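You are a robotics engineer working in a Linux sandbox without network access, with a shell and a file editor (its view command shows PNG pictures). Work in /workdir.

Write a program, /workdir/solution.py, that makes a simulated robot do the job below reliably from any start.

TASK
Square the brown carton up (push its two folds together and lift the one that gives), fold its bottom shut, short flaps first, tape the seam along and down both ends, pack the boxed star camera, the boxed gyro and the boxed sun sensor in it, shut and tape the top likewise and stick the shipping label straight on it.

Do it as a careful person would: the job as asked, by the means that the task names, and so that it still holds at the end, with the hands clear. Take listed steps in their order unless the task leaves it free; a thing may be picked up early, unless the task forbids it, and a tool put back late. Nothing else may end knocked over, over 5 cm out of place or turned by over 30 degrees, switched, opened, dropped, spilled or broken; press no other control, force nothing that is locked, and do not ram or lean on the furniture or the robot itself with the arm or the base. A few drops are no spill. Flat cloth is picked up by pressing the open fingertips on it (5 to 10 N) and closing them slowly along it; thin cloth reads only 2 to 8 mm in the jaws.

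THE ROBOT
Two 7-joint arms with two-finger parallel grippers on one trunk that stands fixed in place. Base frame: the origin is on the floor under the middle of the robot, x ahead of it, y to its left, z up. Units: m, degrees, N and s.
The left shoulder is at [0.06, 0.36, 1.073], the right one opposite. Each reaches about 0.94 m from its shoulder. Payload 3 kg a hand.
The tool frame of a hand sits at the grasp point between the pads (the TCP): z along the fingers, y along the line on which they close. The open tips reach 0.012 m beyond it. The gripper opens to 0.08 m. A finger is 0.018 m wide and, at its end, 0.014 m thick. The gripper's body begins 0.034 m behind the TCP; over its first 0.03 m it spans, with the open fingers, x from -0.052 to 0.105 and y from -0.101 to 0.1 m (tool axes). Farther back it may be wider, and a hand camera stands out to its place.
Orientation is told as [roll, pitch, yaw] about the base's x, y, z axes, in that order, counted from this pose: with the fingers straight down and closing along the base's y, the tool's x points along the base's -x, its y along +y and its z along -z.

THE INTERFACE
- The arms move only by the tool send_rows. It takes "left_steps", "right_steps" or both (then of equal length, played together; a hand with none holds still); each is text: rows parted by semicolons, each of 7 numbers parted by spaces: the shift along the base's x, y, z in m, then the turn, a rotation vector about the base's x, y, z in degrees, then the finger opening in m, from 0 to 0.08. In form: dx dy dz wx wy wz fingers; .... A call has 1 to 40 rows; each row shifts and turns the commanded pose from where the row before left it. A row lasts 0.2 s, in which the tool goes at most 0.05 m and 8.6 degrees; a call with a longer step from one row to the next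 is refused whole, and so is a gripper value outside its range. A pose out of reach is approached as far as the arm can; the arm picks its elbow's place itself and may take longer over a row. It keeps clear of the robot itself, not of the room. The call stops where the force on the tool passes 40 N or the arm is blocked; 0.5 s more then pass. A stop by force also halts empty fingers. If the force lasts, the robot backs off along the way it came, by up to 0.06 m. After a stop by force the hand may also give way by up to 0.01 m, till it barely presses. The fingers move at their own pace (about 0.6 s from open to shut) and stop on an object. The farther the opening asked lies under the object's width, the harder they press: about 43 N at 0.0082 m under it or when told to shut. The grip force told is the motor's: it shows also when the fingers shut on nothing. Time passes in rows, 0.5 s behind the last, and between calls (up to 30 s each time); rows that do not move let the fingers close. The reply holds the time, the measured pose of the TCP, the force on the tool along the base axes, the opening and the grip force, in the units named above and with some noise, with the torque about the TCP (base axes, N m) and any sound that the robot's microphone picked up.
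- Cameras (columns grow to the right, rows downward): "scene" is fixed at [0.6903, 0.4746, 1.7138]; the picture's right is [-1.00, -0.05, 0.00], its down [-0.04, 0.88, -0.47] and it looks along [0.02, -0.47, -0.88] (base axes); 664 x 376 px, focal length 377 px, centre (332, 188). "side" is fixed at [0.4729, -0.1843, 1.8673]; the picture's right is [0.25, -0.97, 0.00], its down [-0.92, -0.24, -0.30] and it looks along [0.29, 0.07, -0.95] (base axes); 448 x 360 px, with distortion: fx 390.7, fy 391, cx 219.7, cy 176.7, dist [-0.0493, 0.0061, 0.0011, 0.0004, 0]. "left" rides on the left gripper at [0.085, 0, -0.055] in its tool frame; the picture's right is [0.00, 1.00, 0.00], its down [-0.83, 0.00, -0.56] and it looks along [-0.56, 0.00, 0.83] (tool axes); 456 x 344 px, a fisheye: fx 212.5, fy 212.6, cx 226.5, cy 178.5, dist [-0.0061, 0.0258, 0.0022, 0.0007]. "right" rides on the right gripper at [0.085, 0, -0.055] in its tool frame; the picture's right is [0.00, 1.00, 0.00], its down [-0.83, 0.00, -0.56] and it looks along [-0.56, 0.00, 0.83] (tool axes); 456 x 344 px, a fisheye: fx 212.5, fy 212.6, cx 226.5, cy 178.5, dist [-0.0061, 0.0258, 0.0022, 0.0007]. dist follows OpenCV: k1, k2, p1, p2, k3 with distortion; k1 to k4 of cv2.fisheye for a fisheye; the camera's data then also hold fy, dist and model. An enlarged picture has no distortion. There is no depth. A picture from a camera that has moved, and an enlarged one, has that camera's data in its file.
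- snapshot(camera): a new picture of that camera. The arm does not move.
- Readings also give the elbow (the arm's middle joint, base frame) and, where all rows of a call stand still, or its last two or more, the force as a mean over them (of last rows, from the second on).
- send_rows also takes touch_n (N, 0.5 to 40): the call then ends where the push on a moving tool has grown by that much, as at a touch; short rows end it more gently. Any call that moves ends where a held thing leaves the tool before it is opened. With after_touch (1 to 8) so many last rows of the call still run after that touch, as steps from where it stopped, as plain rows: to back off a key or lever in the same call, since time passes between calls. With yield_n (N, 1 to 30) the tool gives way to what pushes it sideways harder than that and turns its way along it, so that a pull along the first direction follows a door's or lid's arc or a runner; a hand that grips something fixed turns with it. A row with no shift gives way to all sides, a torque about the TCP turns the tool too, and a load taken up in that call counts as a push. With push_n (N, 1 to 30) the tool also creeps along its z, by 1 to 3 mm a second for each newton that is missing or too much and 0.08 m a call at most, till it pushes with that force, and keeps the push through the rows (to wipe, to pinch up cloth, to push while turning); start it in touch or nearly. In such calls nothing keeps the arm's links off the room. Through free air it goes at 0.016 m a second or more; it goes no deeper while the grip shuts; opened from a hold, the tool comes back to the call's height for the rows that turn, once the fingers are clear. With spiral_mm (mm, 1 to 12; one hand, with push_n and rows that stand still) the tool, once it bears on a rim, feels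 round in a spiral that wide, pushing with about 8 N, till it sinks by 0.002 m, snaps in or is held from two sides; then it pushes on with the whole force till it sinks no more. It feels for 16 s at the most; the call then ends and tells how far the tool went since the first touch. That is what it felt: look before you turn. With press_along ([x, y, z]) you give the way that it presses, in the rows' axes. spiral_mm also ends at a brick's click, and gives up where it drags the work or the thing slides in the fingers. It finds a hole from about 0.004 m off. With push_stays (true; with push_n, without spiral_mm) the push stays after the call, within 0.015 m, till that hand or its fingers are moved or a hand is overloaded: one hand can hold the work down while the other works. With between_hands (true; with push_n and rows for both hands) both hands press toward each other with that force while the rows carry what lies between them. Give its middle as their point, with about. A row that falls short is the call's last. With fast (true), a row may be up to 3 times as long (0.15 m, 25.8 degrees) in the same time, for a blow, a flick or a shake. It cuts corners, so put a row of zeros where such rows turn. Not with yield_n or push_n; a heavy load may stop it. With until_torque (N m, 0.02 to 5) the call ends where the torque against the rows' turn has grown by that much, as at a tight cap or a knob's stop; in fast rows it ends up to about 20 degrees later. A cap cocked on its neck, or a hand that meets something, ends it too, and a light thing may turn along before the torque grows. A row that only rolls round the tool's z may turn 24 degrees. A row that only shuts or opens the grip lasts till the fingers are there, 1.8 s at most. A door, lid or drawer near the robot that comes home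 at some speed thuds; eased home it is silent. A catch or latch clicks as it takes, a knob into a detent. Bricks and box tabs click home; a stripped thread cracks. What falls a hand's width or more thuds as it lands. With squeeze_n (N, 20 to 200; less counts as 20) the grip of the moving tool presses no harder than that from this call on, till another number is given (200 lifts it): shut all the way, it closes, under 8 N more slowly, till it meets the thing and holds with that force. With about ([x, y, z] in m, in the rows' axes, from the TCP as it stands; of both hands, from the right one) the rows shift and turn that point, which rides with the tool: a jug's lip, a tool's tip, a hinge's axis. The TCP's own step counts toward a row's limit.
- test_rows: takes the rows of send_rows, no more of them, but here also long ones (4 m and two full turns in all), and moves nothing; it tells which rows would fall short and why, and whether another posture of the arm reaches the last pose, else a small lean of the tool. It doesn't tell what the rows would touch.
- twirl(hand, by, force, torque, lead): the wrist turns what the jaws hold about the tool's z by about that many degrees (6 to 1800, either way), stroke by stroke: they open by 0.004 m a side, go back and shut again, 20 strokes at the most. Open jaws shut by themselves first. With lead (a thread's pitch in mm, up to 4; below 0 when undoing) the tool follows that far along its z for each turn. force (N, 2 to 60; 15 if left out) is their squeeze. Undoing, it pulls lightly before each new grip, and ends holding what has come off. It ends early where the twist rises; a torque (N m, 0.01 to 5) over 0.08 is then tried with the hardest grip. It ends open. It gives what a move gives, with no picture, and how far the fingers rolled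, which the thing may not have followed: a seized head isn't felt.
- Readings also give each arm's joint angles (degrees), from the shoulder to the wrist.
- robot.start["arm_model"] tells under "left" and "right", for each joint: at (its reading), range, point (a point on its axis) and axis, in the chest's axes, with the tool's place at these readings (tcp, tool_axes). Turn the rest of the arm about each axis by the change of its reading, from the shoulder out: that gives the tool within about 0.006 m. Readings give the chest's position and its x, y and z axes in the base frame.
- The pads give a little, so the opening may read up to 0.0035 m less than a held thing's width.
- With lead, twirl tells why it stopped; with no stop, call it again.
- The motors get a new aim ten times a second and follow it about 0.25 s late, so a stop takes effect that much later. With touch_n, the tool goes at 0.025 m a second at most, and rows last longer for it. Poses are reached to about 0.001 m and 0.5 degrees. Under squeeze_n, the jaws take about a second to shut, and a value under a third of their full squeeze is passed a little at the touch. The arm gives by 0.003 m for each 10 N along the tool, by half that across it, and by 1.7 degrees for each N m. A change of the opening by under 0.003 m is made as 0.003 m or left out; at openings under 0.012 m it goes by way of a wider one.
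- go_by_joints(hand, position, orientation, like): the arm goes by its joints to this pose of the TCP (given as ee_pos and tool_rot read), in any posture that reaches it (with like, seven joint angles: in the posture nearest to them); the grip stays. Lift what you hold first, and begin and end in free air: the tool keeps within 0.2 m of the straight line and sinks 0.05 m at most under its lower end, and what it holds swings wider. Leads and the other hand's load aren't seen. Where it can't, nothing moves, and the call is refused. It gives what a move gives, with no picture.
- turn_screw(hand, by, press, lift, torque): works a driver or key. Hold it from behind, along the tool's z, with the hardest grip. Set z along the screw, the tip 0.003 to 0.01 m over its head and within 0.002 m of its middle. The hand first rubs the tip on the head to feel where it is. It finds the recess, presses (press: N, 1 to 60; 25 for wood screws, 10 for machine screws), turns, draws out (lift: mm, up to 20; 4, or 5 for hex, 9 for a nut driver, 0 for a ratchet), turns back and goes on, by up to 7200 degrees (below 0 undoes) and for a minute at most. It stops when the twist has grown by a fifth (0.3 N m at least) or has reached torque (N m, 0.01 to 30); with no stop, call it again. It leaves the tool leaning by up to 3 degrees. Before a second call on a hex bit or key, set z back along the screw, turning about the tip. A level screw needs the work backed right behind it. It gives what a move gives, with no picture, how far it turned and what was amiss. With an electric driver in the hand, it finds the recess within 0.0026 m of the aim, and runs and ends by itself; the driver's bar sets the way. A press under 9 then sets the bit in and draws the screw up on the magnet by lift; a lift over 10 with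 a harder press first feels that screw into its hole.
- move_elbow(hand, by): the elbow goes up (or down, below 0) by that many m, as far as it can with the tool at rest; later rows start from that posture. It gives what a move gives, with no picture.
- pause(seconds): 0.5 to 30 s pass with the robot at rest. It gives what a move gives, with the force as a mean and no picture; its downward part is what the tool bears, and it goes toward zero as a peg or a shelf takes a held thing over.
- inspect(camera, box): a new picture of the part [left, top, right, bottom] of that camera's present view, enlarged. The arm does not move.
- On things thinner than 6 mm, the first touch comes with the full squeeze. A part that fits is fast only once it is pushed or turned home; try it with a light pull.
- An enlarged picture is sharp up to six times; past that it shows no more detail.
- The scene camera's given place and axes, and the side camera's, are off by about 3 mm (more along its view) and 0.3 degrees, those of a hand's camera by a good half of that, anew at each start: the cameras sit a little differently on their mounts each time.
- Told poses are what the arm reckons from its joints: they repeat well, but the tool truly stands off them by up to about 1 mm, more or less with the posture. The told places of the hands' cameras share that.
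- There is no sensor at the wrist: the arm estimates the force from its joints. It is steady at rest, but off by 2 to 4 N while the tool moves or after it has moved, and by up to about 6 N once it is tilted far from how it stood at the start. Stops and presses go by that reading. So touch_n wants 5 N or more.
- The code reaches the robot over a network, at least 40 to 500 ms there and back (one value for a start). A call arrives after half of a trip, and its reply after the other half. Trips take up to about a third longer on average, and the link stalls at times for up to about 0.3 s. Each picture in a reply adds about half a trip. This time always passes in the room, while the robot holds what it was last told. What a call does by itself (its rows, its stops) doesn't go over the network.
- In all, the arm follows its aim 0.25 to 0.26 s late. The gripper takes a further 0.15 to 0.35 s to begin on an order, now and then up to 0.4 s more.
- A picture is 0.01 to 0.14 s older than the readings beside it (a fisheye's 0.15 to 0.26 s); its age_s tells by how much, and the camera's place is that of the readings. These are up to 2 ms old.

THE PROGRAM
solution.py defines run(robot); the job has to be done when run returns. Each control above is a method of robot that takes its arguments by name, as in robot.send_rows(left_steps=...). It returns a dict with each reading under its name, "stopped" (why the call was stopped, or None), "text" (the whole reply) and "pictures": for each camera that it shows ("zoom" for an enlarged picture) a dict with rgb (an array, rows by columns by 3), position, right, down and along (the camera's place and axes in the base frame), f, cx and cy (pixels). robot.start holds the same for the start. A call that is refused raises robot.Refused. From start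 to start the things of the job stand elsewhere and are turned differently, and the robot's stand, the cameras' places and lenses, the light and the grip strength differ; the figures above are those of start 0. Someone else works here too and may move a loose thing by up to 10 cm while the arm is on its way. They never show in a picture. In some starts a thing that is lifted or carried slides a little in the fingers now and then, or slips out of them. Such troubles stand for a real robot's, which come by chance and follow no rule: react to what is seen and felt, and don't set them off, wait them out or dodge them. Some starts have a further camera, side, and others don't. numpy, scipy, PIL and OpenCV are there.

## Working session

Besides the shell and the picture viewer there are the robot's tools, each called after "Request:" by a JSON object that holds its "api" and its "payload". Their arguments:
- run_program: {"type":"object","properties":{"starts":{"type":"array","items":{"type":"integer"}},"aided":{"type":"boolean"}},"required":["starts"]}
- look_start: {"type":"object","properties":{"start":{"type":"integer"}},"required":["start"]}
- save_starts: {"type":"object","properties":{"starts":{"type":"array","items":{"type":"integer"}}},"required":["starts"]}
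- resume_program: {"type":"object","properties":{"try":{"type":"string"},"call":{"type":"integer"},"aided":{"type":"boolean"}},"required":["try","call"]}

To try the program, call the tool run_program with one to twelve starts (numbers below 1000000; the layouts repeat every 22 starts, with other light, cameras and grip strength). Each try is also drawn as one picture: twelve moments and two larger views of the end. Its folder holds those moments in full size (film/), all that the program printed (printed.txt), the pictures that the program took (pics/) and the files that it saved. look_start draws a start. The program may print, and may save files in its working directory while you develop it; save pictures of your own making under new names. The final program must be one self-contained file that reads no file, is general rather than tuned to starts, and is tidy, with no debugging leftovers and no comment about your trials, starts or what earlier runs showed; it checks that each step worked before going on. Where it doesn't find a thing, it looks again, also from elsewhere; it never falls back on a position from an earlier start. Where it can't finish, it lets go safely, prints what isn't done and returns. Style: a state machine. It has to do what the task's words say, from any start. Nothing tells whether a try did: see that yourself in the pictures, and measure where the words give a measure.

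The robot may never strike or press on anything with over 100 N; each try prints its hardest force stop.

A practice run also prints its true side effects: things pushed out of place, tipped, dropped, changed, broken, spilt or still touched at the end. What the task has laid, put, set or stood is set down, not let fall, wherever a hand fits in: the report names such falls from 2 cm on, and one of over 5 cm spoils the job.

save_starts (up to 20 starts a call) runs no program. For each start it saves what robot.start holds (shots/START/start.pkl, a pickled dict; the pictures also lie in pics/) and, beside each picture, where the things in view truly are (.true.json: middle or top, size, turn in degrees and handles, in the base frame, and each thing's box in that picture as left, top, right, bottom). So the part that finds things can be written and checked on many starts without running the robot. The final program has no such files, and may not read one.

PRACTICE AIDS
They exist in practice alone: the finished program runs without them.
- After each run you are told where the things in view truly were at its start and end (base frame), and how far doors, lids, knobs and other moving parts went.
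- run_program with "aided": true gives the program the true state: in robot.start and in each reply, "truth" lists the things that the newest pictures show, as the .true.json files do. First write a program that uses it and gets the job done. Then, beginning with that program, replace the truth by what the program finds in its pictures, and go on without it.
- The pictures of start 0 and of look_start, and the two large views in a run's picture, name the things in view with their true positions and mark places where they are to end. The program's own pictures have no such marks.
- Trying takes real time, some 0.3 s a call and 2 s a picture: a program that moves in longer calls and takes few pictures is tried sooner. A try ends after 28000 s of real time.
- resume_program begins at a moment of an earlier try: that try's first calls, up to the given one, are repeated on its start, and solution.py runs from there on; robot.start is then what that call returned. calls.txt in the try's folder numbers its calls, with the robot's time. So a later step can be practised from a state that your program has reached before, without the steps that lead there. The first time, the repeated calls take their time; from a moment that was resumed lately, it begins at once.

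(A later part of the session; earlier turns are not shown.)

```bash
cd /workdir && sed -n 1,460p src/6_job.py
```

```text
# ---------------------------------------------------------------- the job

Grasp = namedtuple("Grasp", "name hand place pose")

SURVEY_PLACES = [{"left": vec(0.67, 0.27, 1.1), "right": vec(0.67, -0.22, 1.1)},
                 {"left": vec(0.62, 0.45, 1.15), "right": vec(0.62, -0.45, 1.15)},
                 {"left": vec(0.72, 0.15, 1.12), "right": vec(0.72, -0.15, 1.12)}]
WATCH_EYES = [{"left": vec(-0.12, 0.3, 0.44), "right": vec(-0.12, -0.3, 0.44)},
              {"left": vec(0.04, 0.34, 0.42), "right": vec(0.04, -0.34, 0.42)}]
CLOSE_EYES = [vec(-0.12, 0.2, 0.25), vec(-0.1, -0.06, 0.28)]
TAPE_EYES = {"left": vec(-0.25, 0.2, 0.16), "right": vec(0.16, -0.24, 0.12)}


def moved(a, b, period=360):
    return np.linalg.norm(a[:2] - b[:2]) > 0.012 or abs(wrap(a[2] - b[2], period)) > 8


def is_small(slip, shift, turn):
    return np.hypot(*slip[:2]) < shift and abs(slip[2]) < turn


class Job:
    """Each state is a method that returns the name of the next one. After a trouble, recover leads back to the work."""

    ATTEMPTS = defaultdict(lambda: 8, set_right=16)
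    RESUMED_AT = {"square_up": "check_squared", "tip_over": "check_tipped", "lay_label": "check_laid"}

    def __init__(self, robot):
        self.body = Body(robot)
        self.state, self.interrupted, self.visits = "survey", None, Counter()
        self.to_do = ["squaring", "bottom", *PACKING, "top", "label"]
        self.places, self.edges, self.fallen = {}, {}, set()
        self.form, self.carton = "flat", None
        self.work_y = self.tape_y = self.upend_y = self.gun_home = self.gun_rest = self.grasp = self.handle = None

    def run(self):
        while self.state != "done":
            self.step()

    def step(self):
        stage = self.state, self.form, len(self.to_do)
        self.visits[stage] += 1
        state = self.state if self.visits[stage] <= self.ATTEMPTS[self.state] else "finish"
        try:
            self.state = getattr(self, state)()
        except (Trouble, self.body.robot.Refused) as trouble:
            print(f"{state}: {trouble}")
            self.visits[stage] += 2 * isinstance(trouble, Knock)
            if state not in ("recover", "set_right"):
                self.interrupted = self.RESUMED_AT.get(state, state)
            self.state = "recover"

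    # ------------------------------------------------------------ looking

    def blocks(self, *names):
        return [b for name in names if name in self.places for b in MODELS[name].blocks(self.places[name])]

    def carton_blocks(self):
        return [] if self.carton is None else MODELS[self.form].blocks(self.carton)

    def obstacles(self, *but):
        return self.blocks(*(name for name in self.places if name not in but)) + self.carton_blocks()

    def travel(self, goals, like=None):
        self.body.travel(goals, self.obstacles(), like)

    def look_from(self, goals, carton=None):
        obstacles = self.blocks(*self.places) + (carton or self.carton_blocks())
        self.body.travel({hand: self.body.arms[hand].drawn_in(goal) for hand, goal in goals.items()}, obstacles)
        for hand in goals:
            self.body.keep_posture(hand)
        return self.body.look(*goals)

    def in_front(self, name):
        """What may hide a thing. The flat carton is too low to hide a loose one."""
        others = ("tape gun", "label feeder") if name in LOOSE_THINGS else LOOSE_THINGS
        hiding = self.blocks(*(other for other in others if other != name))
        return hiding + (self.carton_blocks() if self.form != "flat" or name == "leaflet" else [])

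    def decoys(self, name):
        """What has the same colour as a fallen thing."""
        return self.blocks("leaflet") + self.carton_blocks() if name in self.fallen and name not in BOXES else []

    def search(self, *names):
        """Look over the whole table for these things, from further places while one is missing."""
        missing = list(names)
        for places in SURVEY_PLACES:
            pictures = self.look_from({hand: Pose(place, FINGERS_DOWN, OPEN) for hand, place in places.items()})
            for name in list(missing):
                x = (find_fallen if name in self.fallen else find)(name, pictures, self.in_front(name), self.decoys(name))
                if x is not None and name == "flat":
                    self.carton = x
                elif x is not None:
                    self.places[name] = x
                if x is not None:
                    missing.remove(name)
            if set(missing) <= {"leaflet"}:
                return pictures
        raise Trouble("cannot find the " + " and the ".join(missing).replace("flat", "carton"))

    def still_there(self, name, pictures):
        """Fit a loose thing anew in close pictures; tell whether it was where it had been."""
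        before = self.places[name]
        x = find(name, pictures, self.in_front(name), near=[before])
        if x is None:
            self.search(name)
            return False
        self.places[name] = x
        return not moved(before, x, 180 if name in BOXES else 360)

    def fit_carton(self, pictures, form, x, wide=False):
        guesses = [x] + ([np.r_[x[:4], 20, 20, x[6:]], np.r_[x[:6], 10, 10]] if form in RIM else [])
        if wide:
            changes = [(*shift, 0) for shift in itertools.product((-0.06, 0, 0.06), repeat=2)]
            guesses = [x + np.r_[change, np.zeros(len(x) - 3)] for change in changes + [(0, 0, a) for a in (-60, -30, 30, 60)]]
        return find(form, pictures, self.blocks("tape gun", "label feeder"), self.blocks("leaflet"), guesses)

    def see_carton(self, *options):
        """Look at the carton and note how it stands: as it was last seen, or as one of these (form, parameters)."""
        options = [(form, np.array(x, float)) for form, x in options] or [(self.form, self.carton)]
        foot = placed(options[0][1])[0]
        for eyes in WATCH_EYES:
            goals = {hand: looking(foot + eye, foot + UP * 0.1) for hand, eye in eyes.items()}
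            pictures = self.look_from(goals, MODELS[options[0][0]].blocks(options[0][1]))
            for wide, (form, x) in itertools.product((False, True), options):
                found = self.fit_carton(pictures, form, x, wide)
                if found is not None:
                    self.form, self.carton = form, found
                    return pictures
        raise Trouble("the carton does not stand as it should")

    def rim(self, above=0.0):
        return placed(self.carton, RIM[self.form] + above)

    # ------------------------------------------------------------ picking up and setting down

    def take(self, name, hand, way, pose, width):
        """Come down on a thing by this way, grip it and lift it a little. It is then held as if gripped at the pose."""
        body = self.body
        body.move(solo(hand, way[0]))
        if body.move(solo(hand, *way[1:]), speed=0.06, spin=20, touch=10):
            raise Trouble(f"the fingers have met something on their way to the {name}")
        body.set_grip(hand, 0.0)
        picture, = body.look(hand)
        if abs(body.pose(hand).grip - width) > 0.005 or not lies_at(name, self.places[name], picture):
            raise Trouble(f"the fingers missed the {name}")
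        blocks = self.blocks(name)
        body.load[hand] = (skin(blocks, 0.03) - pose.p) @ pose.R
        self.grasp = Grasp(name, hand, self.places.pop(name), pose)
        body.move(solo(hand, shifted(body.aim[hand], UP * 0.025)), speed=0.08)
        return picture

    def set_down(self, pose, opening, above=0.03):
        """Lower the thing in the hand until it stands, which should be at this pose of the hand, and let go."""
        body, hand = self.body, self.grasp.hand
        body.move(solo(hand, shifted(pose, UP * above)), speed=0.1)
        body.move(solo(hand, shifted(pose, UP * -0.008)), touch=6)
        if body.pose(hand).p[2] > pose.p[2] + above - 0.005:
            raise Trouble(f"the {self.grasp.name} has met something")
        body.let_go(hand, opening)
        self.grasp = None

    def put_on_table(self, x, pose):
        name, hand = self.grasp[:2]
        self.travel({hand: shifted(pose, UP * 0.045)})
        slip = self.gun_slip() if name == "tape gun" else None
        self.set_down(pose if slip is None else making_up_for(pose, slip), pose.grip, 0.04)
        self.places[name] = x
        self.body.move(solo(hand, shifted(self.body.aim[hand], UP * 0.09)), speed=0.15)

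    def reach_for_gun(self):
        for _ in range(3):
            above = shifted(gun_grip(self.places["tape gun"], 0.05), vec(0.02, 0, 0.16))
            self.travel({"right": self.body.arms["right"].drawn_in(above, 0.006)})
            if self.still_there("tape gun", self.body.look("right")):
                return
        raise Trouble("the tape gun keeps moving")

    def take_gun(self):
        if not self.still_there("tape gun", self.body.look("right")):
            raise Trouble("the tape gun has been moved")
        x = self.places["tape gun"]
        pose = gun_grip(x, 0.05)
        self.gun_home = self.gun_places()[0]
        picture = self.take("tape gun", "right", [shifted(pose, UP * 0.045), pose], pose, 0.022)
        self.handle = Outline(picture, pose, "red", gun_blocks(x)[0])

    def gun_slip(self):
        """How the gun has sunk and turned between the pads; None if far. A short slide along the handle does not show."""
        slip = self.handle.slip(*self.body.look("right"))
        if slip is None or abs(slip[0]) > 0.015:
            return None
        slip[0] = 0
        return np.zeros(3) if is_small(slip, 0.004, 2.5) else slip

    def way_cost(self, hand, way, obstacles):
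        """How tight and how far away these poses are; infinite where the hand has no room or reach."""
        overreach = max(map(self.body.arms[hand].overreach, way))
        if overreach > 0.006:
            return np.inf
        points = hand_points(way)
        room = min(clearance(points, obstacles), points[:, 2].min() - TABLE + 0.004)
        return 400 * max(0, 0.015 - room) + 80 * max(0, overreach + 0.02) if room > 0.005 else np.inf

    def way_strain(self, hand, way, obstacles):
        """How awkward the arm's posture is in the last of these poses; infinite where it has none."""
        arm = self.body.arms[hand]
        q = arm.posture(way[-1])
        if q is None or arm.follow(q, [shifted(way[-1], UP * 0.09)]) is None or arm.link_clearance(q, obstacles) < 0:
            return np.inf
        return arm.strain(q)

    def best_way(self, options, obstacles):
        """Of these (choice, hand, poses, unease), the choice with the most room and the easiest posture, if any."""
        costs = [unease + self.way_cost(hand, way, obstacles) for _, hand, way, unease in options]
        best, least = None, np.inf
        for i in np.argsort(costs)[:30]:
            choice, hand, way, _ = options[i]
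            if costs[i] < least and (cost := costs[i] + self.way_strain(hand, way, obstacles)) < least:
                best, least = choice, cost
        return best

    def best_grip(self, name, grips, obstacles):
        x = self.places[name]
        return self.best_way([(grip, grip.hand, grip.way(name, x), grip.unease(name, x)) for grip in grips], obstacles)

    def take_box(self, name, grips):
        """Pick a box up by the best of these grips, and return that grip; None if none will do."""
        for _ in range(3):
            grip = self.best_grip(name, grips, self.obstacles(name))
            if grip is None:
                return None
            self.travel({OTHER[grip.hand]: self.parked(OTHER[grip.hand])})
            self.travel({grip.hand: shifted(grip.way(name, self.places[name])[-1], UP * 0.09)})
            if self.still_there(name, self.body.look(grip.hand)):
                x = self.places[name]
                self.take(name, grip.hand, grip.way(name, x), grip.pose(name, x), grip.width(name, x))
                return grip
        raise Trouble(f"the {name} keeps moving")

    def parked(self, hand):
        """The hand's present pose if that is high up on its own side, else one that is."""
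        aim = self.body.aim[hand]
        if aim.p[2] > 1.04 and SIDE[hand] * aim.p[1] > 0.36:
            return aim
        return Pose(vec(0.55, SIDE[hand] * 0.42, 1.1), FINGERS_DOWN, OPEN)

    def move_box_aside(self, name, needed):
        """Set a box down where it is clear of the needed room and easy to pick up; draw it nearer if it cannot be gripped."""
        grip = self.take_box(name, moving_grips(name, self.places[name]))
        if grip is None:
            return self.draw_box(name)
        self.put_box_down(grip, self.grasp.place[3], needed)

    def put_box_down(self, grip, stance, needed):
        name, here = self.grasp.name, self.body.aim[grip.hand].p
        obstacles, options = self.obstacles(), []
        for x, y in itertools.product(np.arange(0.58, 0.79, 0.04), np.arange(min(self.edges[grip.hand] - 0.045, 0.59), 0.2, -0.035)):
            spot = vec(x, y * SIDE[grip.hand], 0, stance, TABLE)
            footprint = turning_room(spot)[:2 * len(CIRCLE)]
            room = min(clearance(footprint, obstacles) - 0.02, np.linalg.norm(needed - placed(spot)[0] - UP * 0.02, axis=1).min() - 0.07)
            options.append((min(room, 0.02) - 0.03 * np.linalg.norm(spot[:2] - here[:2]), spot))
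        now = heading(self.body.aim[grip.hand].R[:, 0]) - grip.turn

        def easy(hold):
            way = hold.hand, hold.way(name, spot), obstacles
            return self.way_cost(*way) < leeway and self.way_strain(*way) < 3 + leeway

        for leeway, (_, spot) in itertools.product((1, 5), sorted(options, key=lambda option: -option[0])[:20]):
            for turn in sorted(range(0, 360, 45), key=lambda turn: abs(wrap(turn - now))):
                spot[2] = turn
                if easy(grip) and any(map(easy, packing_grips(name) if stance == FLAT else tumbling_grips(name, spot))):
                    return self.put_on_table(spot, grip.pose(name, spot))
        raise Trouble(f"there is no room for the {name}")

    # ------------------------------------------------------------ states: getting ready

    def survey(self):
        pictures = self.search(*LOOSE_THINGS, "flat", "leaflet")
        self.edges = {hand: table_reach(p, SIDE[hand], self.obstacles()) for hand, p in zip(HANDS, pictures)}
        return "make_room"

    def choose_spots(self):
        """Where to work on the carton and where to tape it, clear of the feeder and of the gun's own place."""
        feeder = self.blocks("label feeder")
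        self.work_y, self.upend_y = (
            max(np.arange(-0.06, 0.021, 0.01), key=lambda y: min(clearance(room + LEFT * y, feeder), 0.02) + 0.05 * y)
            for room in (squaring_room(0), upending_room(0)))
        home = self.gun_places()[0]
        gun = np.vstack([hand_points([gun_grip(home, 0.05)]), skin(gun_blocks(home), 0.03)])

        def room_at(y):
            x = vec(TAPE_X, y, TAPE_TURN, 0, 90, 90, 90, 90)
            carton, far_hand = standing_blocks("top", x), hand_points([taping_pose(*placed(x, RIM["top"]), -0.14, -0.05, 12)])
            return min(clearance(gun, carton), clearance(skin(feeder), carton) - 0.08, clearance(far_hand, self.blocks("leaflet")),
                       0.03) - 0.05 * abs(y + 0.03)

        self.tape_y = max(np.arange(-0.05, 0.031, 0.01), key=room_at)

    def work_room(self):
        room = [upending_room(self.upend_y), turning_room((TAPE_X, self.tape_y, 0)), turning_room(PACKING_PLACE)]
        if self.form == "flat":
            room += [squaring_room(self.work_y), sliding_room(self.carton, self.work_y)]
        return np.vstack(room)

    def needed_room(self):
        return np.vstack([self.work_room()] + [self.gun_room(x) for x in self.gun_places()])

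    def gun_places(self):
        """Where the gun belongs and where it lies."""
        return [x for x in (self.gun_home, self.places["tape gun"]) if x is not None]

    @staticmethod
    def gun_room(x):
        return np.vstack([skin(gun_blocks(x), 0.03), low_points(solo("right", gun_grip(x, 0.05)))])

    def gun_spot(self):
        """The nearest place for the gun that is out of the work's way, if possible without moving a box."""
        gun, arm = self.places["tape gun"], self.body.arms["right"]
        room = self.work_room()
        room = room[room[:, 1] < self.work_y - 0.1]
        if clearance(room, gun_blocks(gun)) > 0.008:
            return gun

        def cost(x):
            points = self.gun_room(x)
            return np.linalg.norm(x[:2] - gun[:2]) + sum(0.15 for name in BOXES if clearance(points, self.blocks(name)) < 0.012)

        spots = [vec(x, y, turn, FLAT) for x in np.arange(0.68, 0.81, 0.03) for y in np.arange(0.075 - self.edges["right"], gun[1], 0.02)
                 for turn in {0, gun[2]}]
        for x in sorted(spots, key=cost):
            if clearance(room, gun_blocks(x)) > 0.02 and arm.posture(shifted(gun_grip(x, 0.05), UP * 0.16)) is not None:
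                return x
        raise Trouble("there is no room to work")

    def better_moved_now(self, name):
        """Whether a box can be gripped now, but not for packing once the carton stands open."""
        later = self.blocks(*self.places.keys() - {name}) + standing_blocks("top", vec(*PACKING_PLACE, 0, 0, 0, -35, -35))
        return (self.best_grip(name, packing_grips(name), later) is None
                and self.best_grip(name, moving_grips(name, self.places[name]), self.obstacles(name)) is not None)

    def make_room(self):
        """Move one thing that is in the work's way: first the boxes, then the gun."""
        self.choose_spots()
        gun_spot = self.gun_rest = self.gun_spot()
        needed = np.vstack([self.needed_room(), self.gun_room(gun_spot)])
        work = np.vstack([self.work_room(), self.gun_room(gun_spot)])
        for name in BOXES:
            if clearance(work, self.blocks(name)) < 0.008 or self.better_moved_now(name):
                self.move_box_aside(name, needed)
                return "make_room"
        if gun_spot is self.places["tape gun"]:
            return "square_up"
        self.reach_for_gun()
        self.take_gun()
        self.put_on_table(gun_spot, gun_grip(gun_spot, 0.05))
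        return "make_room"

    # ------------------------------------------------------------ states: the carton

    def square_up(self):
        body, before = self.body, self.carton

        def from_now(stages):
            return [stage._replace(opening=max(stage.opening, before[3])) for stage in stages]

        sliding, opening = from_now(SLIDING), from_now(OPENING)
        self.travel(both_shifted(squaring_step(before, self.work_y, sliding[0]), up=0.14))
        x = self.fit_carton(body.look(*HANDS), self.form, before)
        if x is None or moved(before, x):
            return "survey" if self.form == "flat" else "check_squared"
        x = self.carton = (before + x) / 2
        steps = [squaring_step(x, self.work_y, stage) for stage in sliding]
        body.move([both_shifted(steps[0], up=0.012)], speed=0.15)
        body.move(steps[:2], speed=0.025)
        body.move(squaring_steps(x, self.work_y, sliding[1:5]), speed=0.1)
        body.move(steps[5:], speed=0.02, dwell=1)
        if self.form == "flat" and body.force("left")[1] - body.force("right")[1] < 12:
            raise Trouble("the hands do not feel the carton's folds")
        body.move(squaring_steps(x, self.work_y, opening), speed=0.06, dwell=5)
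        body.persist(squaring_steps(x, self.work_y, EASING), speed=0.08)
        body.move([both_shifted(body.aim, up=0.04, outward=0.025)])
        return "check_squared"

    def check_squared(self):
        self.see_carton(("lying", (WORK_X, self.work_y, 0, 78)), ("lying", (WORK_X, self.work_y, 0, 25)),
                        ("lying", self.carton))
        if self.carton[3] < 8:
            self.form, self.carton[3] = "flat", 2
            return "survey"
        if self.carton[3] < 60:
            return "square_up"
        self.tick_off("squaring")
        return "tip_over"

    def tip_over(self):
        body, tip = self.body, tipping(self.form, self.carton, self.work_y if self.form == "lying" else self.upend_y)
        beside = tipping_step(tip, 0, 0.018)
        self.travel(both_shifted(beside, up=0.1, outward=0.02))
        body.move([beside], speed=0.15)
        body.move([tipping_step(tip, 0, -0.007)], speed=0.03, dwell=1)
        if body.force("left")[1] - body.force("right")[1] < 10:
            raise Trouble("the hands do not feel the carton's walls")
        arc = [tipping_step(tip, share, -0.007, tip.height) for share in np.linspace(0, 1, 7)]
        body.persist(arc + [tipping_step(tip, 1, -0.007, lift=0.008)], speed=0.1, spin=30)
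        body.move([tipping_step(tip, 1, -0.007)], speed=0.02)
        body.move([tipping_step(tip, 1, 0.02)], speed=0.05)
        body.move([both_shifted(body.aim, up=0.1, outward=0.04)])
        return "check_tipped"

    def check_tipped(self):
        before = self.form
        self.see_carton({"lying": ("bottom", (WORK_X, self.work_y, 0, 0, 0, 0, 0, 0)),
                         "bottom": ("on end", (WORK_X + 0.01, self.upend_y, 0)),
                         "on end": ("top", (WORK_X + 0.01, self.upend_y, 90, 0, 0, 0, 0, 0))}[before], (before, self.carton))
        if self.form in (before, "on end"):
            return "tip_over"
        return "fold_short_flaps" if self.form == "bottom" else "spread_flaps"

    def fold_short_flaps(self):
        body, step = self.body, partial(short_flap_step, *self.rim())
        self.travel(both_shifted(step(0, 0.045, 30, 0.04), up=0.07))
        down = [step(angle, 0.045, 30) for angle in range(60, 91, 15)] + [
            step(*stage) for stage in ((105, 0.045, 25), (120, 0.045, 17), (135, 0.044, 10), (150, 0.042, 3), (166, 0.04, 0))]
        body.move([step(0, 0.045, 30, 0.02)] + [step(angle, 0.045, 30) for angle in range(0, 60, 15)], speed=0.08)
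        body.move(down, speed=0.06, dwell=20)
        body.move(down[::-1], speed=0.08)
        body.move([both_shifted(body.aim, up=0.1, outward=0.1)])
        self.carton[4:6] = 90
        self.see_carton()
        if min(self.carton[4:6]) < 60:
            raise Trouble("a short flap has sprung back")
        return "turn_for_taping"

    def drag(self, hand, short, to):
        """Pinch a flap and draw the carton to another place and turn."""
        body, x = self.body, self.carton
        angle, grip = (x[4], 0.04) if short else (np.clip(x[7], -15, 5), OPEN)
        way = [flap_pinch(placed(at, RIM[self.form])[0], at[2], short, angle, 0.0) for at in np.linspace(x[:3], to, 9)]
        self.travel({OTHER[hand]: self.parked(OTHER[hand])})
        self.travel({hand: shifted(way[0], way[0].R[:, 2] * -0.06, grip)})
        body.move(solo(hand, gripping(way[0], grip)), speed=0.1)
        body.set_grip(hand, 0.0)
        body.move(solo(hand, *way), speed=0.1)
        body.set_grip(hand, grip)
        body.move(solo(hand, shifted(way[-1], way[-1].R[:, 2] * -0.06, grip)))
        self.see_carton((self.form, (*to, *x[3:])))
        if np.linalg.norm(self.carton[:2] - to[:2]) > 0.015 or abs(self.carton[2] - to[2]) > 4:
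            raise Trouble("the carton has not followed the hand")

    def turn_for_taping(self):
        self.drag("right", False, vec(TAPE_X, self.tape_y, TAPE_TURN))
        return "fold_long_flaps"

    def fold_long_flaps(self):
        body, step = self.body, partial(long_flap_step, *self.rim())
        first = min(*self.carton[6:8], 0)
        tilt = 30 - 0.7 * first
```

```bash
cd /workdir && sed -n 460,915p src/6_job.py
```

```text
        tilt = 30 - 0.7 * first
        self.travel(both_shifted(step(first, 0.06, tilt, 0.03), up=0.07))
        body.move([step(first, 0.06, tilt, 0.015)], speed=0.12)
        inward = [step(first * 0.55, 0.06, 30 - 0.42 * first)] + [step(angle, 0.05, 30 + max(0, angle - 15) / 6) for angle in (0, 15, 30, 45)]
        down = [step(angle, 0.05, 40) for angle in (60, 75, 90, 97)]
        body.move(inward + down, speed=0.05, dwell=25)
        body.move(down[::-1] + [step(45, 0.05, 40), step(30, 0.05, 40)], speed=0.08)
        self.carton[6:8] = 52
        self.see_carton()
        if min(self.carton[6:8]) < 38:
            raise Trouble("a long flap has sprung back")
        return "tape"

    def raise_gun(self, pose):
        """Pick the gun up and hold it ready for taping; tell how it has slipped on the way."""
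        self.take_gun()
        self.travel({"right": pose})
        self.body.keep_posture("right", TAPE_POSTURE)
        slip = self.gun_slip()
        if slip is None or not is_small(slip, 0.004, 7):
            raise Trouble("the tape gun has slid in the fingers")
        return slip

    def tape(self):
        body, (top, M) = self.body, self.rim(SHUT)
        across, seam = M[:, 0], M[:, 1]

        def beside_seam(up, out=0.0):
            return touching(top + across * (0.055 + out) + seam * 0.032 + UP * up, UP, leaning(across, -40), OPEN)

        def roll(hold, *stations, **how):
            body.move([{"left": hold, "right": making_up_for(taping_pose(top, M, *at), slip)} for at in stations], **how)
            if body.pose("right").grip > 0.027:
                raise Trouble("the tape gun has caught on the carton")

        def dab_far_wall(up, first=-0.118):
            """Press briskly, as weak jaws yield to a slow push, and deeper each time until tape is heard to unroll."""
            for along in np.arange(first, -0.104, 0.004):
                roll(hold, (-0.131, up, 12), (along, up, 12), speed=0.1, dwell=1)
                if "rip" in body.heard:
                    break
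            return along

        self.reach_for_gun()
        body.keep_posture("right", GUN_POSTURE)
        hold, shut = shutting(top, M, 90, 0.007), [shutting(top, M, angle) for angle in (38, 50, 58, 66, 74, 82, 90)]
        self.travel({"left": shifted(shutting(top, M, 45), UP * 0.08)})
        body.move(solo("left", shut[0]))
        body.move(solo("left", *shut, hold), speed=0.017, dwell=2)
        try:
            slip = self.raise_gun(taping_pose(top - across * 0.16, M, -0.15, -0.01, 12))
        except Trouble:
            body.move(solo("left", *shut[::-1]), speed=0.03)
            raise
        roll(hold, (-0.147, -0.05, 12), (-0.136, -0.05, 12), speed=0.15)
        along = dab_far_wall(-0.05)
        for up in (-0.033, -0.016):
            roll(hold, (along + 0.002, up, 12), speed=0.05)
            if "rip" not in body.heard:
                along = dab_far_wall(up, along)
        roll(hold, (-0.127, -0.008, 12), (-0.127, 0.008, 12), (-0.117, 0.015, 12), speed=0.03)
        roll(hold, (-0.104, 0.014, 12), (-0.1, 0.003, 12), speed=0.02)
        roll(hold, (0, 0.003, 5), speed=0.05)
        body.move(solo("left", shifted(hold, UP * 0.045), shifted(hold, UP * 0.055 + across * 0.12), beside_seam(0.05, 0.05), beside_seam(0.01)))
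        hold = beside_seam(-0.009)
        roll(hold, (0, 0.003, 5), speed=0.02)
        roll(hold, (0.05, 0.002, -25), (0.085, 0.001, -55), (0.104, 0, -70), speed=0.08, spin=35)
        roll(hold, (0.114, 0.011, -74), (0.128, 0.008, -78), (0.135, -0.003, -82), (0.134, -0.014, -85), speed=0.03)
        roll(hold, (0.105, -0.014, -85), touch=6)
        held = slipped(body.pose("right"), slip)
        wall = np.clip((held.p + held.R @ GUN_ROLLER - top) @ seam, 0.115, 0.124)
        roll(hold, (wall - 0.006, -0.014, -85), speed=0.02, dwell=1)
        roll(hold, (wall - 0.006, -0.055, -85), speed=0.03)
        roll(hold, (wall - 0.004, -0.055, -45), speed=0.1, spin=25)
        for angle in range(-35, -22, 4):
            roll(hold, (wall - 0.001, -0.055, angle), speed=0.05, dwell=1)
            if "snap" in body.heard:
                break
        roll(hold, (0.16, -0.048, -35), speed=0.06)
        body.move([{"left": beside_seam(0.03), "right": taping_pose(top - across * 0.14, M, 0.16, -0.03, -35)},
                   {"left": beside_seam(0.09, 0.15), "right": taping_pose(top - across * 0.17, M, 0.04, -0.03, -45)}], speed=0.2)
        self.carton[4:8] = 90
        return "put_gun_back"

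    def put_gun_back(self):
        spot = self.gun_home if self.form == "top" else self.gun_rest
        if not self.grasp and moved(self.places["tape gun"], spot):
            self.reach_for_gun()
            self.take_gun()
        if self.grasp:
            self.put_on_table(spot, gun_grip(spot, 0.05))
        return "check_tape"

    def check_tape(self):
        pictures = self.see_carton()
        top = self.rim(SHUT)[0]
        pictures += self.look_from({hand: looking(top + eye, top - UP * 0.03) for hand, eye in TAPE_EYES.items()})
        far_end, seam, near_end = taped_shares(pictures, *self.rim(SHUT))
        if seam < 0.65 or min(far_end, near_end) < 0.8:
            return "tape"
        self.tick_off(self.form)
        return "tip_over" if self.form == "bottom" else "take_label"

    def spread_flaps(self):
        """Bend the long flaps outward, to make room for the hand."""
        body, step = self.body, partial(long_flap_step, *self.rim(), inside=True)
        first = max(*self.carton[6:8], 0)
        self.travel(both_shifted(step(first, 0.055, 20, 0.016), up=0.045))
        body.move([step(first, 0.055, 20, 0.016)], speed=0.08)
        body.move([step(angle, 0.055, 20) for angle in (-20, -40, -55, -65)], speed=0.04, dwell=20)
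        body.move([step(-45, 0.055, 20), step(-30, 0.06, 20)], speed=0.06)
        body.move([both_shifted(body.aim, up=0.06)])
        self.carton[6:8] = -35
        self.see_carton()
        if max(self.carton[6:8]) > -22:
            raise Trouble("a long flap has sprung back")
        return "turn_for_packing"

    # ------------------------------------------------------------ states: packing

    def turn_for_packing(self):
        self.drag("left", True, PACKING_PLACE)
        return "pack"

    def packed_place(self, name):
        way, (rim, M) = PACKING[name], self.rim()
        return vec(*(rim + M[:, 0] * way.across)[:2], self.carton[2] + 90 * way.long_grip, FLAT, FLOOR + way.floor)

    def pack(self):
        body, name = self.body, self.to_do[0]
        grip = self.take_box(name, packing_grips(name))
        if grip is None:
            self.move_box_aside(name, self.needed_room())
            return "pack"
        way = PACKING[name]
        pose = box_grip(name, self.packed_place(name), -self.rim()[1][:, 0], way.lean, way.overhang, 0.0)
        self.travel({grip.hand: raised(pose, 0.975)})
        body.move(solo(grip.hand, shifted(pose, UP * 0.1)), speed=0.15)
        self.set_down(pose, OPEN if way.long_grip else 0.07)
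        body.move(solo(grip.hand, raised(body.aim[grip.hand], 0.975)), speed=0.12)
        self.see_packed(name, body.look(grip.hand))
        return self.after_packing(name)

    def after_packing(self, name):
        self.tick_off(name)
        if name == "gyro":
            return "push_gyro_to_wall"
        self.see_carton()
        return "pack" if self.to_do[0] in BOXES else "fold_short_flaps"

    def see_packed(self, name, pictures):
        if find(name, pictures, near=[self.packed_place(name)]) is None:
            raise Trouble(f"the {name} is not seen in the carton")

    def is_in_carton(self, name):
        rim, M = self.rim()
        picture, = self.look_from({"left": looking(rim + vec(-0.05, 0.02, 0.28), rim), "right": self.parked("right")})[:1]
        return any(np.all(np.abs((np.r_[spot, 0] - rim) @ M)[:2] < (HALF_WIDTH, HALF_LENGTH))
                   for spot in picture.spots(BOXES[name].colour, 0.05, 6e-4))

    def push_gyro_to_wall(self):
        body, hand, (rim, M) = self.body, "right", self.rim()
        foot = vec(*rim[:2], FLOOR + 0.036)

        def at(back, up=0.0):
            return Pose(foot - M[:, 0] * back + UP * up, leaning(-M[:, 0], min(17 + 400 * back, 35)), 0.02)

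        self.travel({"left": self.parked("left")})
        self.travel({hand: at(0.047, 0.18)})
        body.move(solo(hand, at(0.047, 0.05)), speed=0.15)
        if not body.move(solo(hand, at(0.047)), touch=10):
            body.move(solo(hand, at(0.008)), speed=0.03)
        body.move(solo(hand, at(0.03, 0.01), at(0.03, 0.18)), speed=0.12)
        self.see_packed("gyro", body.look(hand))
        self.see_carton()
        return "pack"

    # ------------------------------------------------------------ states: the label

    def take_label(self):
        body, feeder = self.body, self.places["label feeder"]
        label = placed(feeder, FEEDER_TOP)[0]
        self.travel({"right": self.parked("right")})
        if not self.still_there("label feeder", self.look_from({"left": looking(label + vec(-0.14, 0, 0.2), label)})):
            return "take_label"
        at = partial(peeling, self.places["label feeder"])
        self.travel({"left": at(0.075, 0.03, 0.03)}, PINCH_POSTURE)
        body.move(solo("left", at(0.06, 0.003, 0.03)), speed=0.1)
        body.move(solo("left", at(0.018, 0.003, 0.03), at(0.0195, 0.016, 0.03)), speed=0.04)
        body.set_grip("left", 0.0)
        body.load["left"] = (label_corners(*placed(feeder, FEEDER_TOP)) - body.aim["left"].p) @ body.aim["left"].R
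        body.move(solo("left", at(0.06, 0.02, 0.0), at(0.12, 0.075, 0.0, 38)), speed=0.05)
        return "lay_label"

    def label_slip(self):
        """How the label, whose far end lies on the carton, has slid in the fingers; None if it is not in them."""
        shape = partial(held_label_shape, self.body.pose("left"))
        seen = fit(self.body.look(*HANDS), shape, [(0, 0, turn, 20, 48) for turn in (0, -15, 15)], (0.004, 0.004, 4, 4, 4))
        return seen.x[:3] if seen.match > 0.6 and is_small(seen.x, 0.03, 45) else None

    def lay_label(self):
        """Lay the label's far end on the carton, set it straight, and hold it down while the fingers let go."""
        body, x, slip = self.body, label_on(np.r_[self.carton, LABEL_PLACE]), np.zeros(3)

        def at(*stage, **how):
            return making_up_for(laying(x, *stage, **how), slip)

        self.travel({"right": shifted(pressing(x, 0.07, 0.07, -35), LEFT * -0.05)})
        body.move(solo("left", raised(body.aim["left"], at(48, 38, 0.04).p[2]), at(48, 38, 0.04)), speed=0.15)
        for tries_left in (2, 1, 0):
            body.move(solo("left", at(48, 38, 0.005), at(30, 43), at(14, 48)), speed=0.03, spin=15)
            seen = self.label_slip()
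            if seen is None or is_small(seen - slip, 0.012, 4) or not tries_left:
                break
            body.move(solo("left", at(30, 43), at(48, 38, 0.03)), speed=0.05, spin=20)
            slip = seen
            body.move(solo("left", at(48, 38, 0.03)), speed=0.05, spin=20)
        body.move(solo("right", pressing(x, 0.036, 0.03, -35)), speed=0.1)
        body.move(solo("right", pressing(x, 0.036, -0.006, -35)), speed=0.03, dwell=3)
        body.let_go("left", 0.014)
        body.move(solo("left", at(14, 48, grip=0.02, back=0.03)), speed=0.02)
        body.move(solo("left", at(14, 48, grip=0.02, back=0.08)), speed=0.08)
        body.move(solo("right", pressing(x, 0.036, 0.06, -35)), speed=0.1)
        return "check_laid"

    def check_laid(self):
        if self.body.holds("left"):
            self.see_carton()
            return "lay_label"
        self.see_carton(("top", self.carton[:8]), ("labelled", np.r_[self.carton[:8], LABEL_PLACE]))
        return "press_label" if self.form == "labelled" else "take_label"

    def press_label(self):
        body, x = self.body, label_on(self.carton)
        self.travel({"left": self.parked("left")})
        self.travel({"right": pressing(x, 0.036, 0.04)})
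        for along in (0.036, 0, -0.038):
            body.move(solo("right", pressing(x, along, 0.024)), speed=0.1)
            body.move(solo("right", pressing(x, along, -0.006)), speed=0.03, dwell=5)
            body.move(solo("right", pressing(x, along, 0.024)), speed=0.06)
        return "check_label"

    def check_label(self):
        self.see_carton()
        if np.all(np.abs(self.carton[8:]) < (HALF_WIDTH - LABEL_HALF_WIDTH + 0.005, HALF_LENGTH - 1.5 * LABEL_THIRD, 8)):
            self.tick_off("label")
        else:
            print("The label sticks askew or over an edge.")
        return "finish"

    # ------------------------------------------------------------ states: after a trouble, and at the end

    def tick_off(self, step):
        self.to_do = [other for other in self.to_do if other != step]

    def free_hands(self):
        """Draw the hands back, and set a box or the gun down where it was taken from, unless it is lost."""
        body, grasp = self.body, self.grasp
        if grasp and body.pose(grasp.hand).grip < 0.012:
            body.let_go(grasp.hand, 0.0)
            self.fallen.add(grasp.name)
            self.grasp = None
        body.back_off()
        if self.grasp:
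            self.travel({OTHER[grasp.hand]: self.parked(OTHER[grasp.hand])})
            self.put_on_table(grasp.place, grasp.pose)

    def recover(self):
        """Free the hands and see where things are now."""
        self.free_hands()
        if self.form == "flat" and self.interrupted != "check_squared":
            self.interrupted = "survey"
        elif not self.interrupted.startswith("check"):
            self.see_carton()
        name = self.to_do[0]
        if self.interrupted == "pack" and name in BOXES and name not in self.places and self.is_in_carton(name):
            self.fallen.discard(name)
            self.interrupted = self.after_packing(name)
        self.search("tape gun", *(name for name in BOXES if name in self.to_do))
        if self.edges and not self.gun_is_handy(self.places["tape gun"]):
            self.fallen.add("tape gun")
        return "set_right"

    def set_right(self):
        """Take one step toward having a fallen thing lie flat and within reach; with none left, go on with the work."""
        if not self.fallen:
            return self.interrupted
        name = min(self.fallen)
        x = self.examine(name)
        if x[3] == FLAT and (name in BOXES or self.gun_is_handy(x)):
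            self.fallen.remove(name)
        elif name in BOXES:
            self.tumble(name)
        elif not (x[3] == UPSIDE_DOWN and self.flip_gun(x) or x[3] >= ON_ROLL and self.topple_gun(x)):
            self.draw_gun(x)
        return "set_right"

    def examine(self, name):
        """Look at a fallen thing from two sides, to tell how it lies."""
        at = placed(self.places[name], TABLE + 0.03)[0]
        hand = "left" if at[1] > 0.05 else "right"
        self.travel({OTHER[hand]: self.parked(OTHER[hand])})
        pictures = [self.look_from({hand: looking(at + eye * (1, SIDE[hand], 1), at)})[0] for eye in CLOSE_EYES]
        x = find_fallen(name, pictures, self.in_front(name), self.decoys(name), self.places[name])
        if x is None:
            raise Trouble(f"cannot tell how the {name} lies")
        self.places[name] = x
        return x

    def tumble(self, name):
        """Tip a box on by a quarter turn, or else bring it where there is room for that."""
        grips, needed = tumbling_grips(name, self.places[name]), self.needed_room()
        grip = self.take_box(name, grips)
        if grip is None:
            return self.move_box_aside(name, needed)
        if self.grasp.place[3] == ON_SIDE:
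            return self.put_box_down(grips[grip], ON_END, needed)
        self.put_box_down(grips[grip], FLAT, needed)

    def gun_is_handy(self, x):
        way = "right", [shifted(gun_grip(x, 0.05), UP * 0.005)], self.obstacles("tape gun")
        return self.way_cost(*way) < np.inf and self.way_strain(*way) < 10

    def gun_fits(self, x, room):
        """Whether the gun would lie safely on the table at x, this far from other things."""
        points = skin(gun_blocks(x), 0.04)
        return (gun_top(x)[0] > 0.61 and x[0] > 0.6 and points[:, 1].min() > -0.03 - self.edges["right"]
                and x[1] > 0.08 - self.edges["right"] and clearance(points, self.obstacles("tape gun")) > room)

    def approach(self, name, ways):
        """Bring a hand over the best of these (hand, poses) to touch a thing, and return it; None if none will do."""
        obstacles = self.obstacles(name) + ([] if name in BOXES else gun_blade(self.places[name]))
        choice = self.best_way([((hand, way), hand, way, 1 + way[0].R[2, 2]) for hand, way in ways], obstacles)
        if choice:
            hand, way = choice
            self.travel({OTHER[hand]: self.parked(OTHER[hand])})
            self.travel({hand: self.body.arms[hand].lifted(way[0], way[0].p[2] + 0.06)})
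        return choice

    def draw(self, name, hands, tops, is_good):
        """Press the fingertips on a thing at one of these points, and draw it to the nearest good place."""
        body, x, others = self.body, self.places[name], self.obstacles(name)
        points = skin(self.blocks(name), 0.04)
        room = min(clearance(points, others), 0.015) - 0.005
        shifts = [vec(a, b, 0) for a, b in itertools.product(np.arange(-0.36, 0.37, 0.03), repeat=2) if np.hypot(a, b) > 0.04]
        for shift in sorted(shifts, key=np.linalg.norm):
            there = np.r_[x[:3] + shift, x[3:]]
            if all(clearance(points + shift * share, others) > room for share in np.linspace(1, 0.1, 10)) and is_good(there):
                break
        else:
            raise Trouble(f"there is no room to draw the {name} nearer")
        presses = [touching(top, UP, leaning(rot_z(turn)[:, 0], lean), 0.015)
                   for top in tops for turn in range(-75, 76, 15) for lean in range(0, 61, 15)]
        choice = self.approach(name, [(hand, [press, shifted(press, shift)]) for hand in hands for press in presses])
        if choice is None:
            raise Trouble(f"the {name} is out of reach")
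        hand, (press, _) = choice
        body.move(solo(hand, shifted(press, UP * 0.025)), speed=0.1)
        if body.move(solo(hand, shifted(press, UP * -0.015)), touch=8):
            pressed = shifted(body.aim[hand], UP * -0.002)
            body.move(solo(hand, pressed, shifted(pressed, shift)), speed=0.06)
        body.move(solo(hand, shifted(body.aim[hand], UP * 0.07)), speed=0.12)
        self.places[name] = there

    def draw_box(self, name):
        x, others = self.examine(name), self.obstacles(name)
        grips = [grip for grip in moving_grips(name, x) if grip.unease(name, x) < 1.1]

        def is_good(there):
            return (there[0] > 0.58 and 0.05 - self.edges["right"] < there[1] < self.edges["left"] - 0.05
                    and any(self.way_cost(grip.hand, grip.way(name, there), others) < 1 for grip in grips))

        size = box_size(name, x)
        middle, M = placed(x, TABLE + size[2])
        self.draw(name, HANDS, [middle + M @ ((size / 2 - 0.011) * (i, j, 0)) for i in (-1, 0, 1) for j in (-1, 0, 1)], is_good)

    def draw_gun(self, x):
        def is_good(there):
            lying = toppled(there) if x[3] >= ON_ROLL else there
            hold, overreach = (handle_end(lying, 1, 0), 0.02) if x[3] == UPSIDE_DOWN else (gun_grip(lying, 0.05), -0.02)
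            return (self.body.arms["right"].overreach(hold) < overreach and self.gun_fits(there, 0.03)
                    and self.gun_fits(lying, 0.03) and clearance(hand_points([hold]), self.obstacles("tape gun")) > 0.02)

        self.draw("tape gun", ["right"], [gun_top(x), *(gun_top(x) + CIRCLE[::3] * 0.035 if x[3] < ON_ROLL else ())], is_good)

    def topple_gun(self, x):
        """Ease a gun that stands on edge over on its side plate; tell whether there was room for that."""
        push = -gun_frame(x)[1][:, 2]
        starts = [Pose(gun_top(x) - push * 0.06 - UP * 0.008, leaning(np.cross(push, UP) * side, lean), 0.0)
                  for side in (-1, 1) for lean in range(-30, 31, 10)]
        ways = [("right", [start, shifted(start, push * 0.1)]) for start in starts]
        choice = self.gun_fits(toppled(x), 0.01) and self.approach("tape gun", ways)
        if choice:
            hand, (start, end) = choice
            self.body.move(solo(hand, start), speed=0.08)
            self.body.move(solo(hand, end, shifted(end, UP * 0.05)), speed=0.03)
            self.places["tape gun"] = toppled(x)
        return bool(choice)

    def flip_plan(self, x, side, lean):
        """A place to lay the gun down once it hangs from this grip on its handle's end, and the poses that lead there."""
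        arm, others, grip = self.body.arms["right"], self.obstacles("tape gun"), handle_end(x, side, lean)
        hanging = arm.drawn_in(Pose(grip.p + UP * 0.33, leaning(rot_z(x[2])[:, 0] * side), 0.0), -0.01)
        spots = [vec(a, b, turn, FLAT) for a in np.arange(0.64, 0.81, 0.04) for b in np.arange(-0.6, -0.2, 0.04)
                 for turn in range(-180, 180, 30) if abs(wrap(turn - x[2] - 180)) < 100]
        spots.sort(key=lambda spot: np.linalg.norm(spot[:2] - self.gun_rest[:2]) + abs(spot[2]) / 500)
        for spot in itertools.islice((s for s in spots if self.gun_fits(s, 0.03) and self.gun_is_handy(s)), 8):
            down = [laying_down(spot, -side, slope) for slope in range(75, -1, -15)]
            way = [hanging, Pose(down[0].p + UP * 0.05, leaning(rot_z(spot[2])[:, 0] * -side), 0.0), shifted(down[0], UP * 0.05), *down]
            column = np.vstack([np.linspace(way[0].p, way[1].p, 8) - UP * below for below in (0.1, 0.15, 0.2)])
            if clearance(column, others) > 0.06 and arm.follow(arm.posture(grip), way) is not None:
                return spot, way
        return None

    def flip_gun(self, x):
        """Let an upturned gun hang from its handle's end and lay it down the other way; tell whether that could be tried."""
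        body, obstacles = self.body, self.obstacles("tape gun") + gun_blocks(x)[1:]
        for side in sorted((-1, 1), key=lambda side: side * cos(x[2])):
            lean = self.best_way([(lean, "right", [handle_end(x, side, lean)], abs(lean) / 20) for lean in range(-30, 31, 10)], obstacles)
            if lean is not None and (plan := self.flip_plan(x, side, lean)):
                break
        else:
            return False
        grip, (spot, way) = handle_end(x, side, lean), plan
        self.travel({"right": shifted(grip, UP * 0.07)})
        body.move(solo("right", shifted(grip, UP * 0.04)), speed=0.1)
        body.move(solo("right", grip), touch=10)
        body.move(solo("right", gripping(body.aim["right"], 0.0)), dwell=6, squeeze=20)
        if abs(body.pose("right").grip - 0.023) > 0.005:
            raise Trouble("the fingers missed the tape gun")
        body.move(solo("right", way[0]), speed=0.1, dwell=3, squeeze=20)
        body.move(solo("right", way[0]), dwell=2)
        body.move(solo("right", *way[1:]), speed=0.1, spin=30)
        body.set_grip("right", 0.05)
        body.move(solo("right", shifted(body.aim["right"], UP * 0.08)), speed=0.12)
        self.places["tape gun"] = spot
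        return True

    def finish(self):
        for _ in range(3):
            try:
                self.free_hands()
                if self.body.holds("left"):
                    self.travel({"left": laying(label_on(np.r_[self.carton, LABEL_PLACE]), 48, 38, 0.01)})
                    self.body.let_go("left", 0.03)
                self.travel({hand: self.parked(hand) for hand in HANDS})
                break
            except (Trouble, self.body.robot.Refused) as trouble:
                print(f"finish: {trouble}")
        if self.to_do:
            print("Not done:", ", ".join(self.to_do))
        return "done"


def run(robot):
    Job(robot).run()
```

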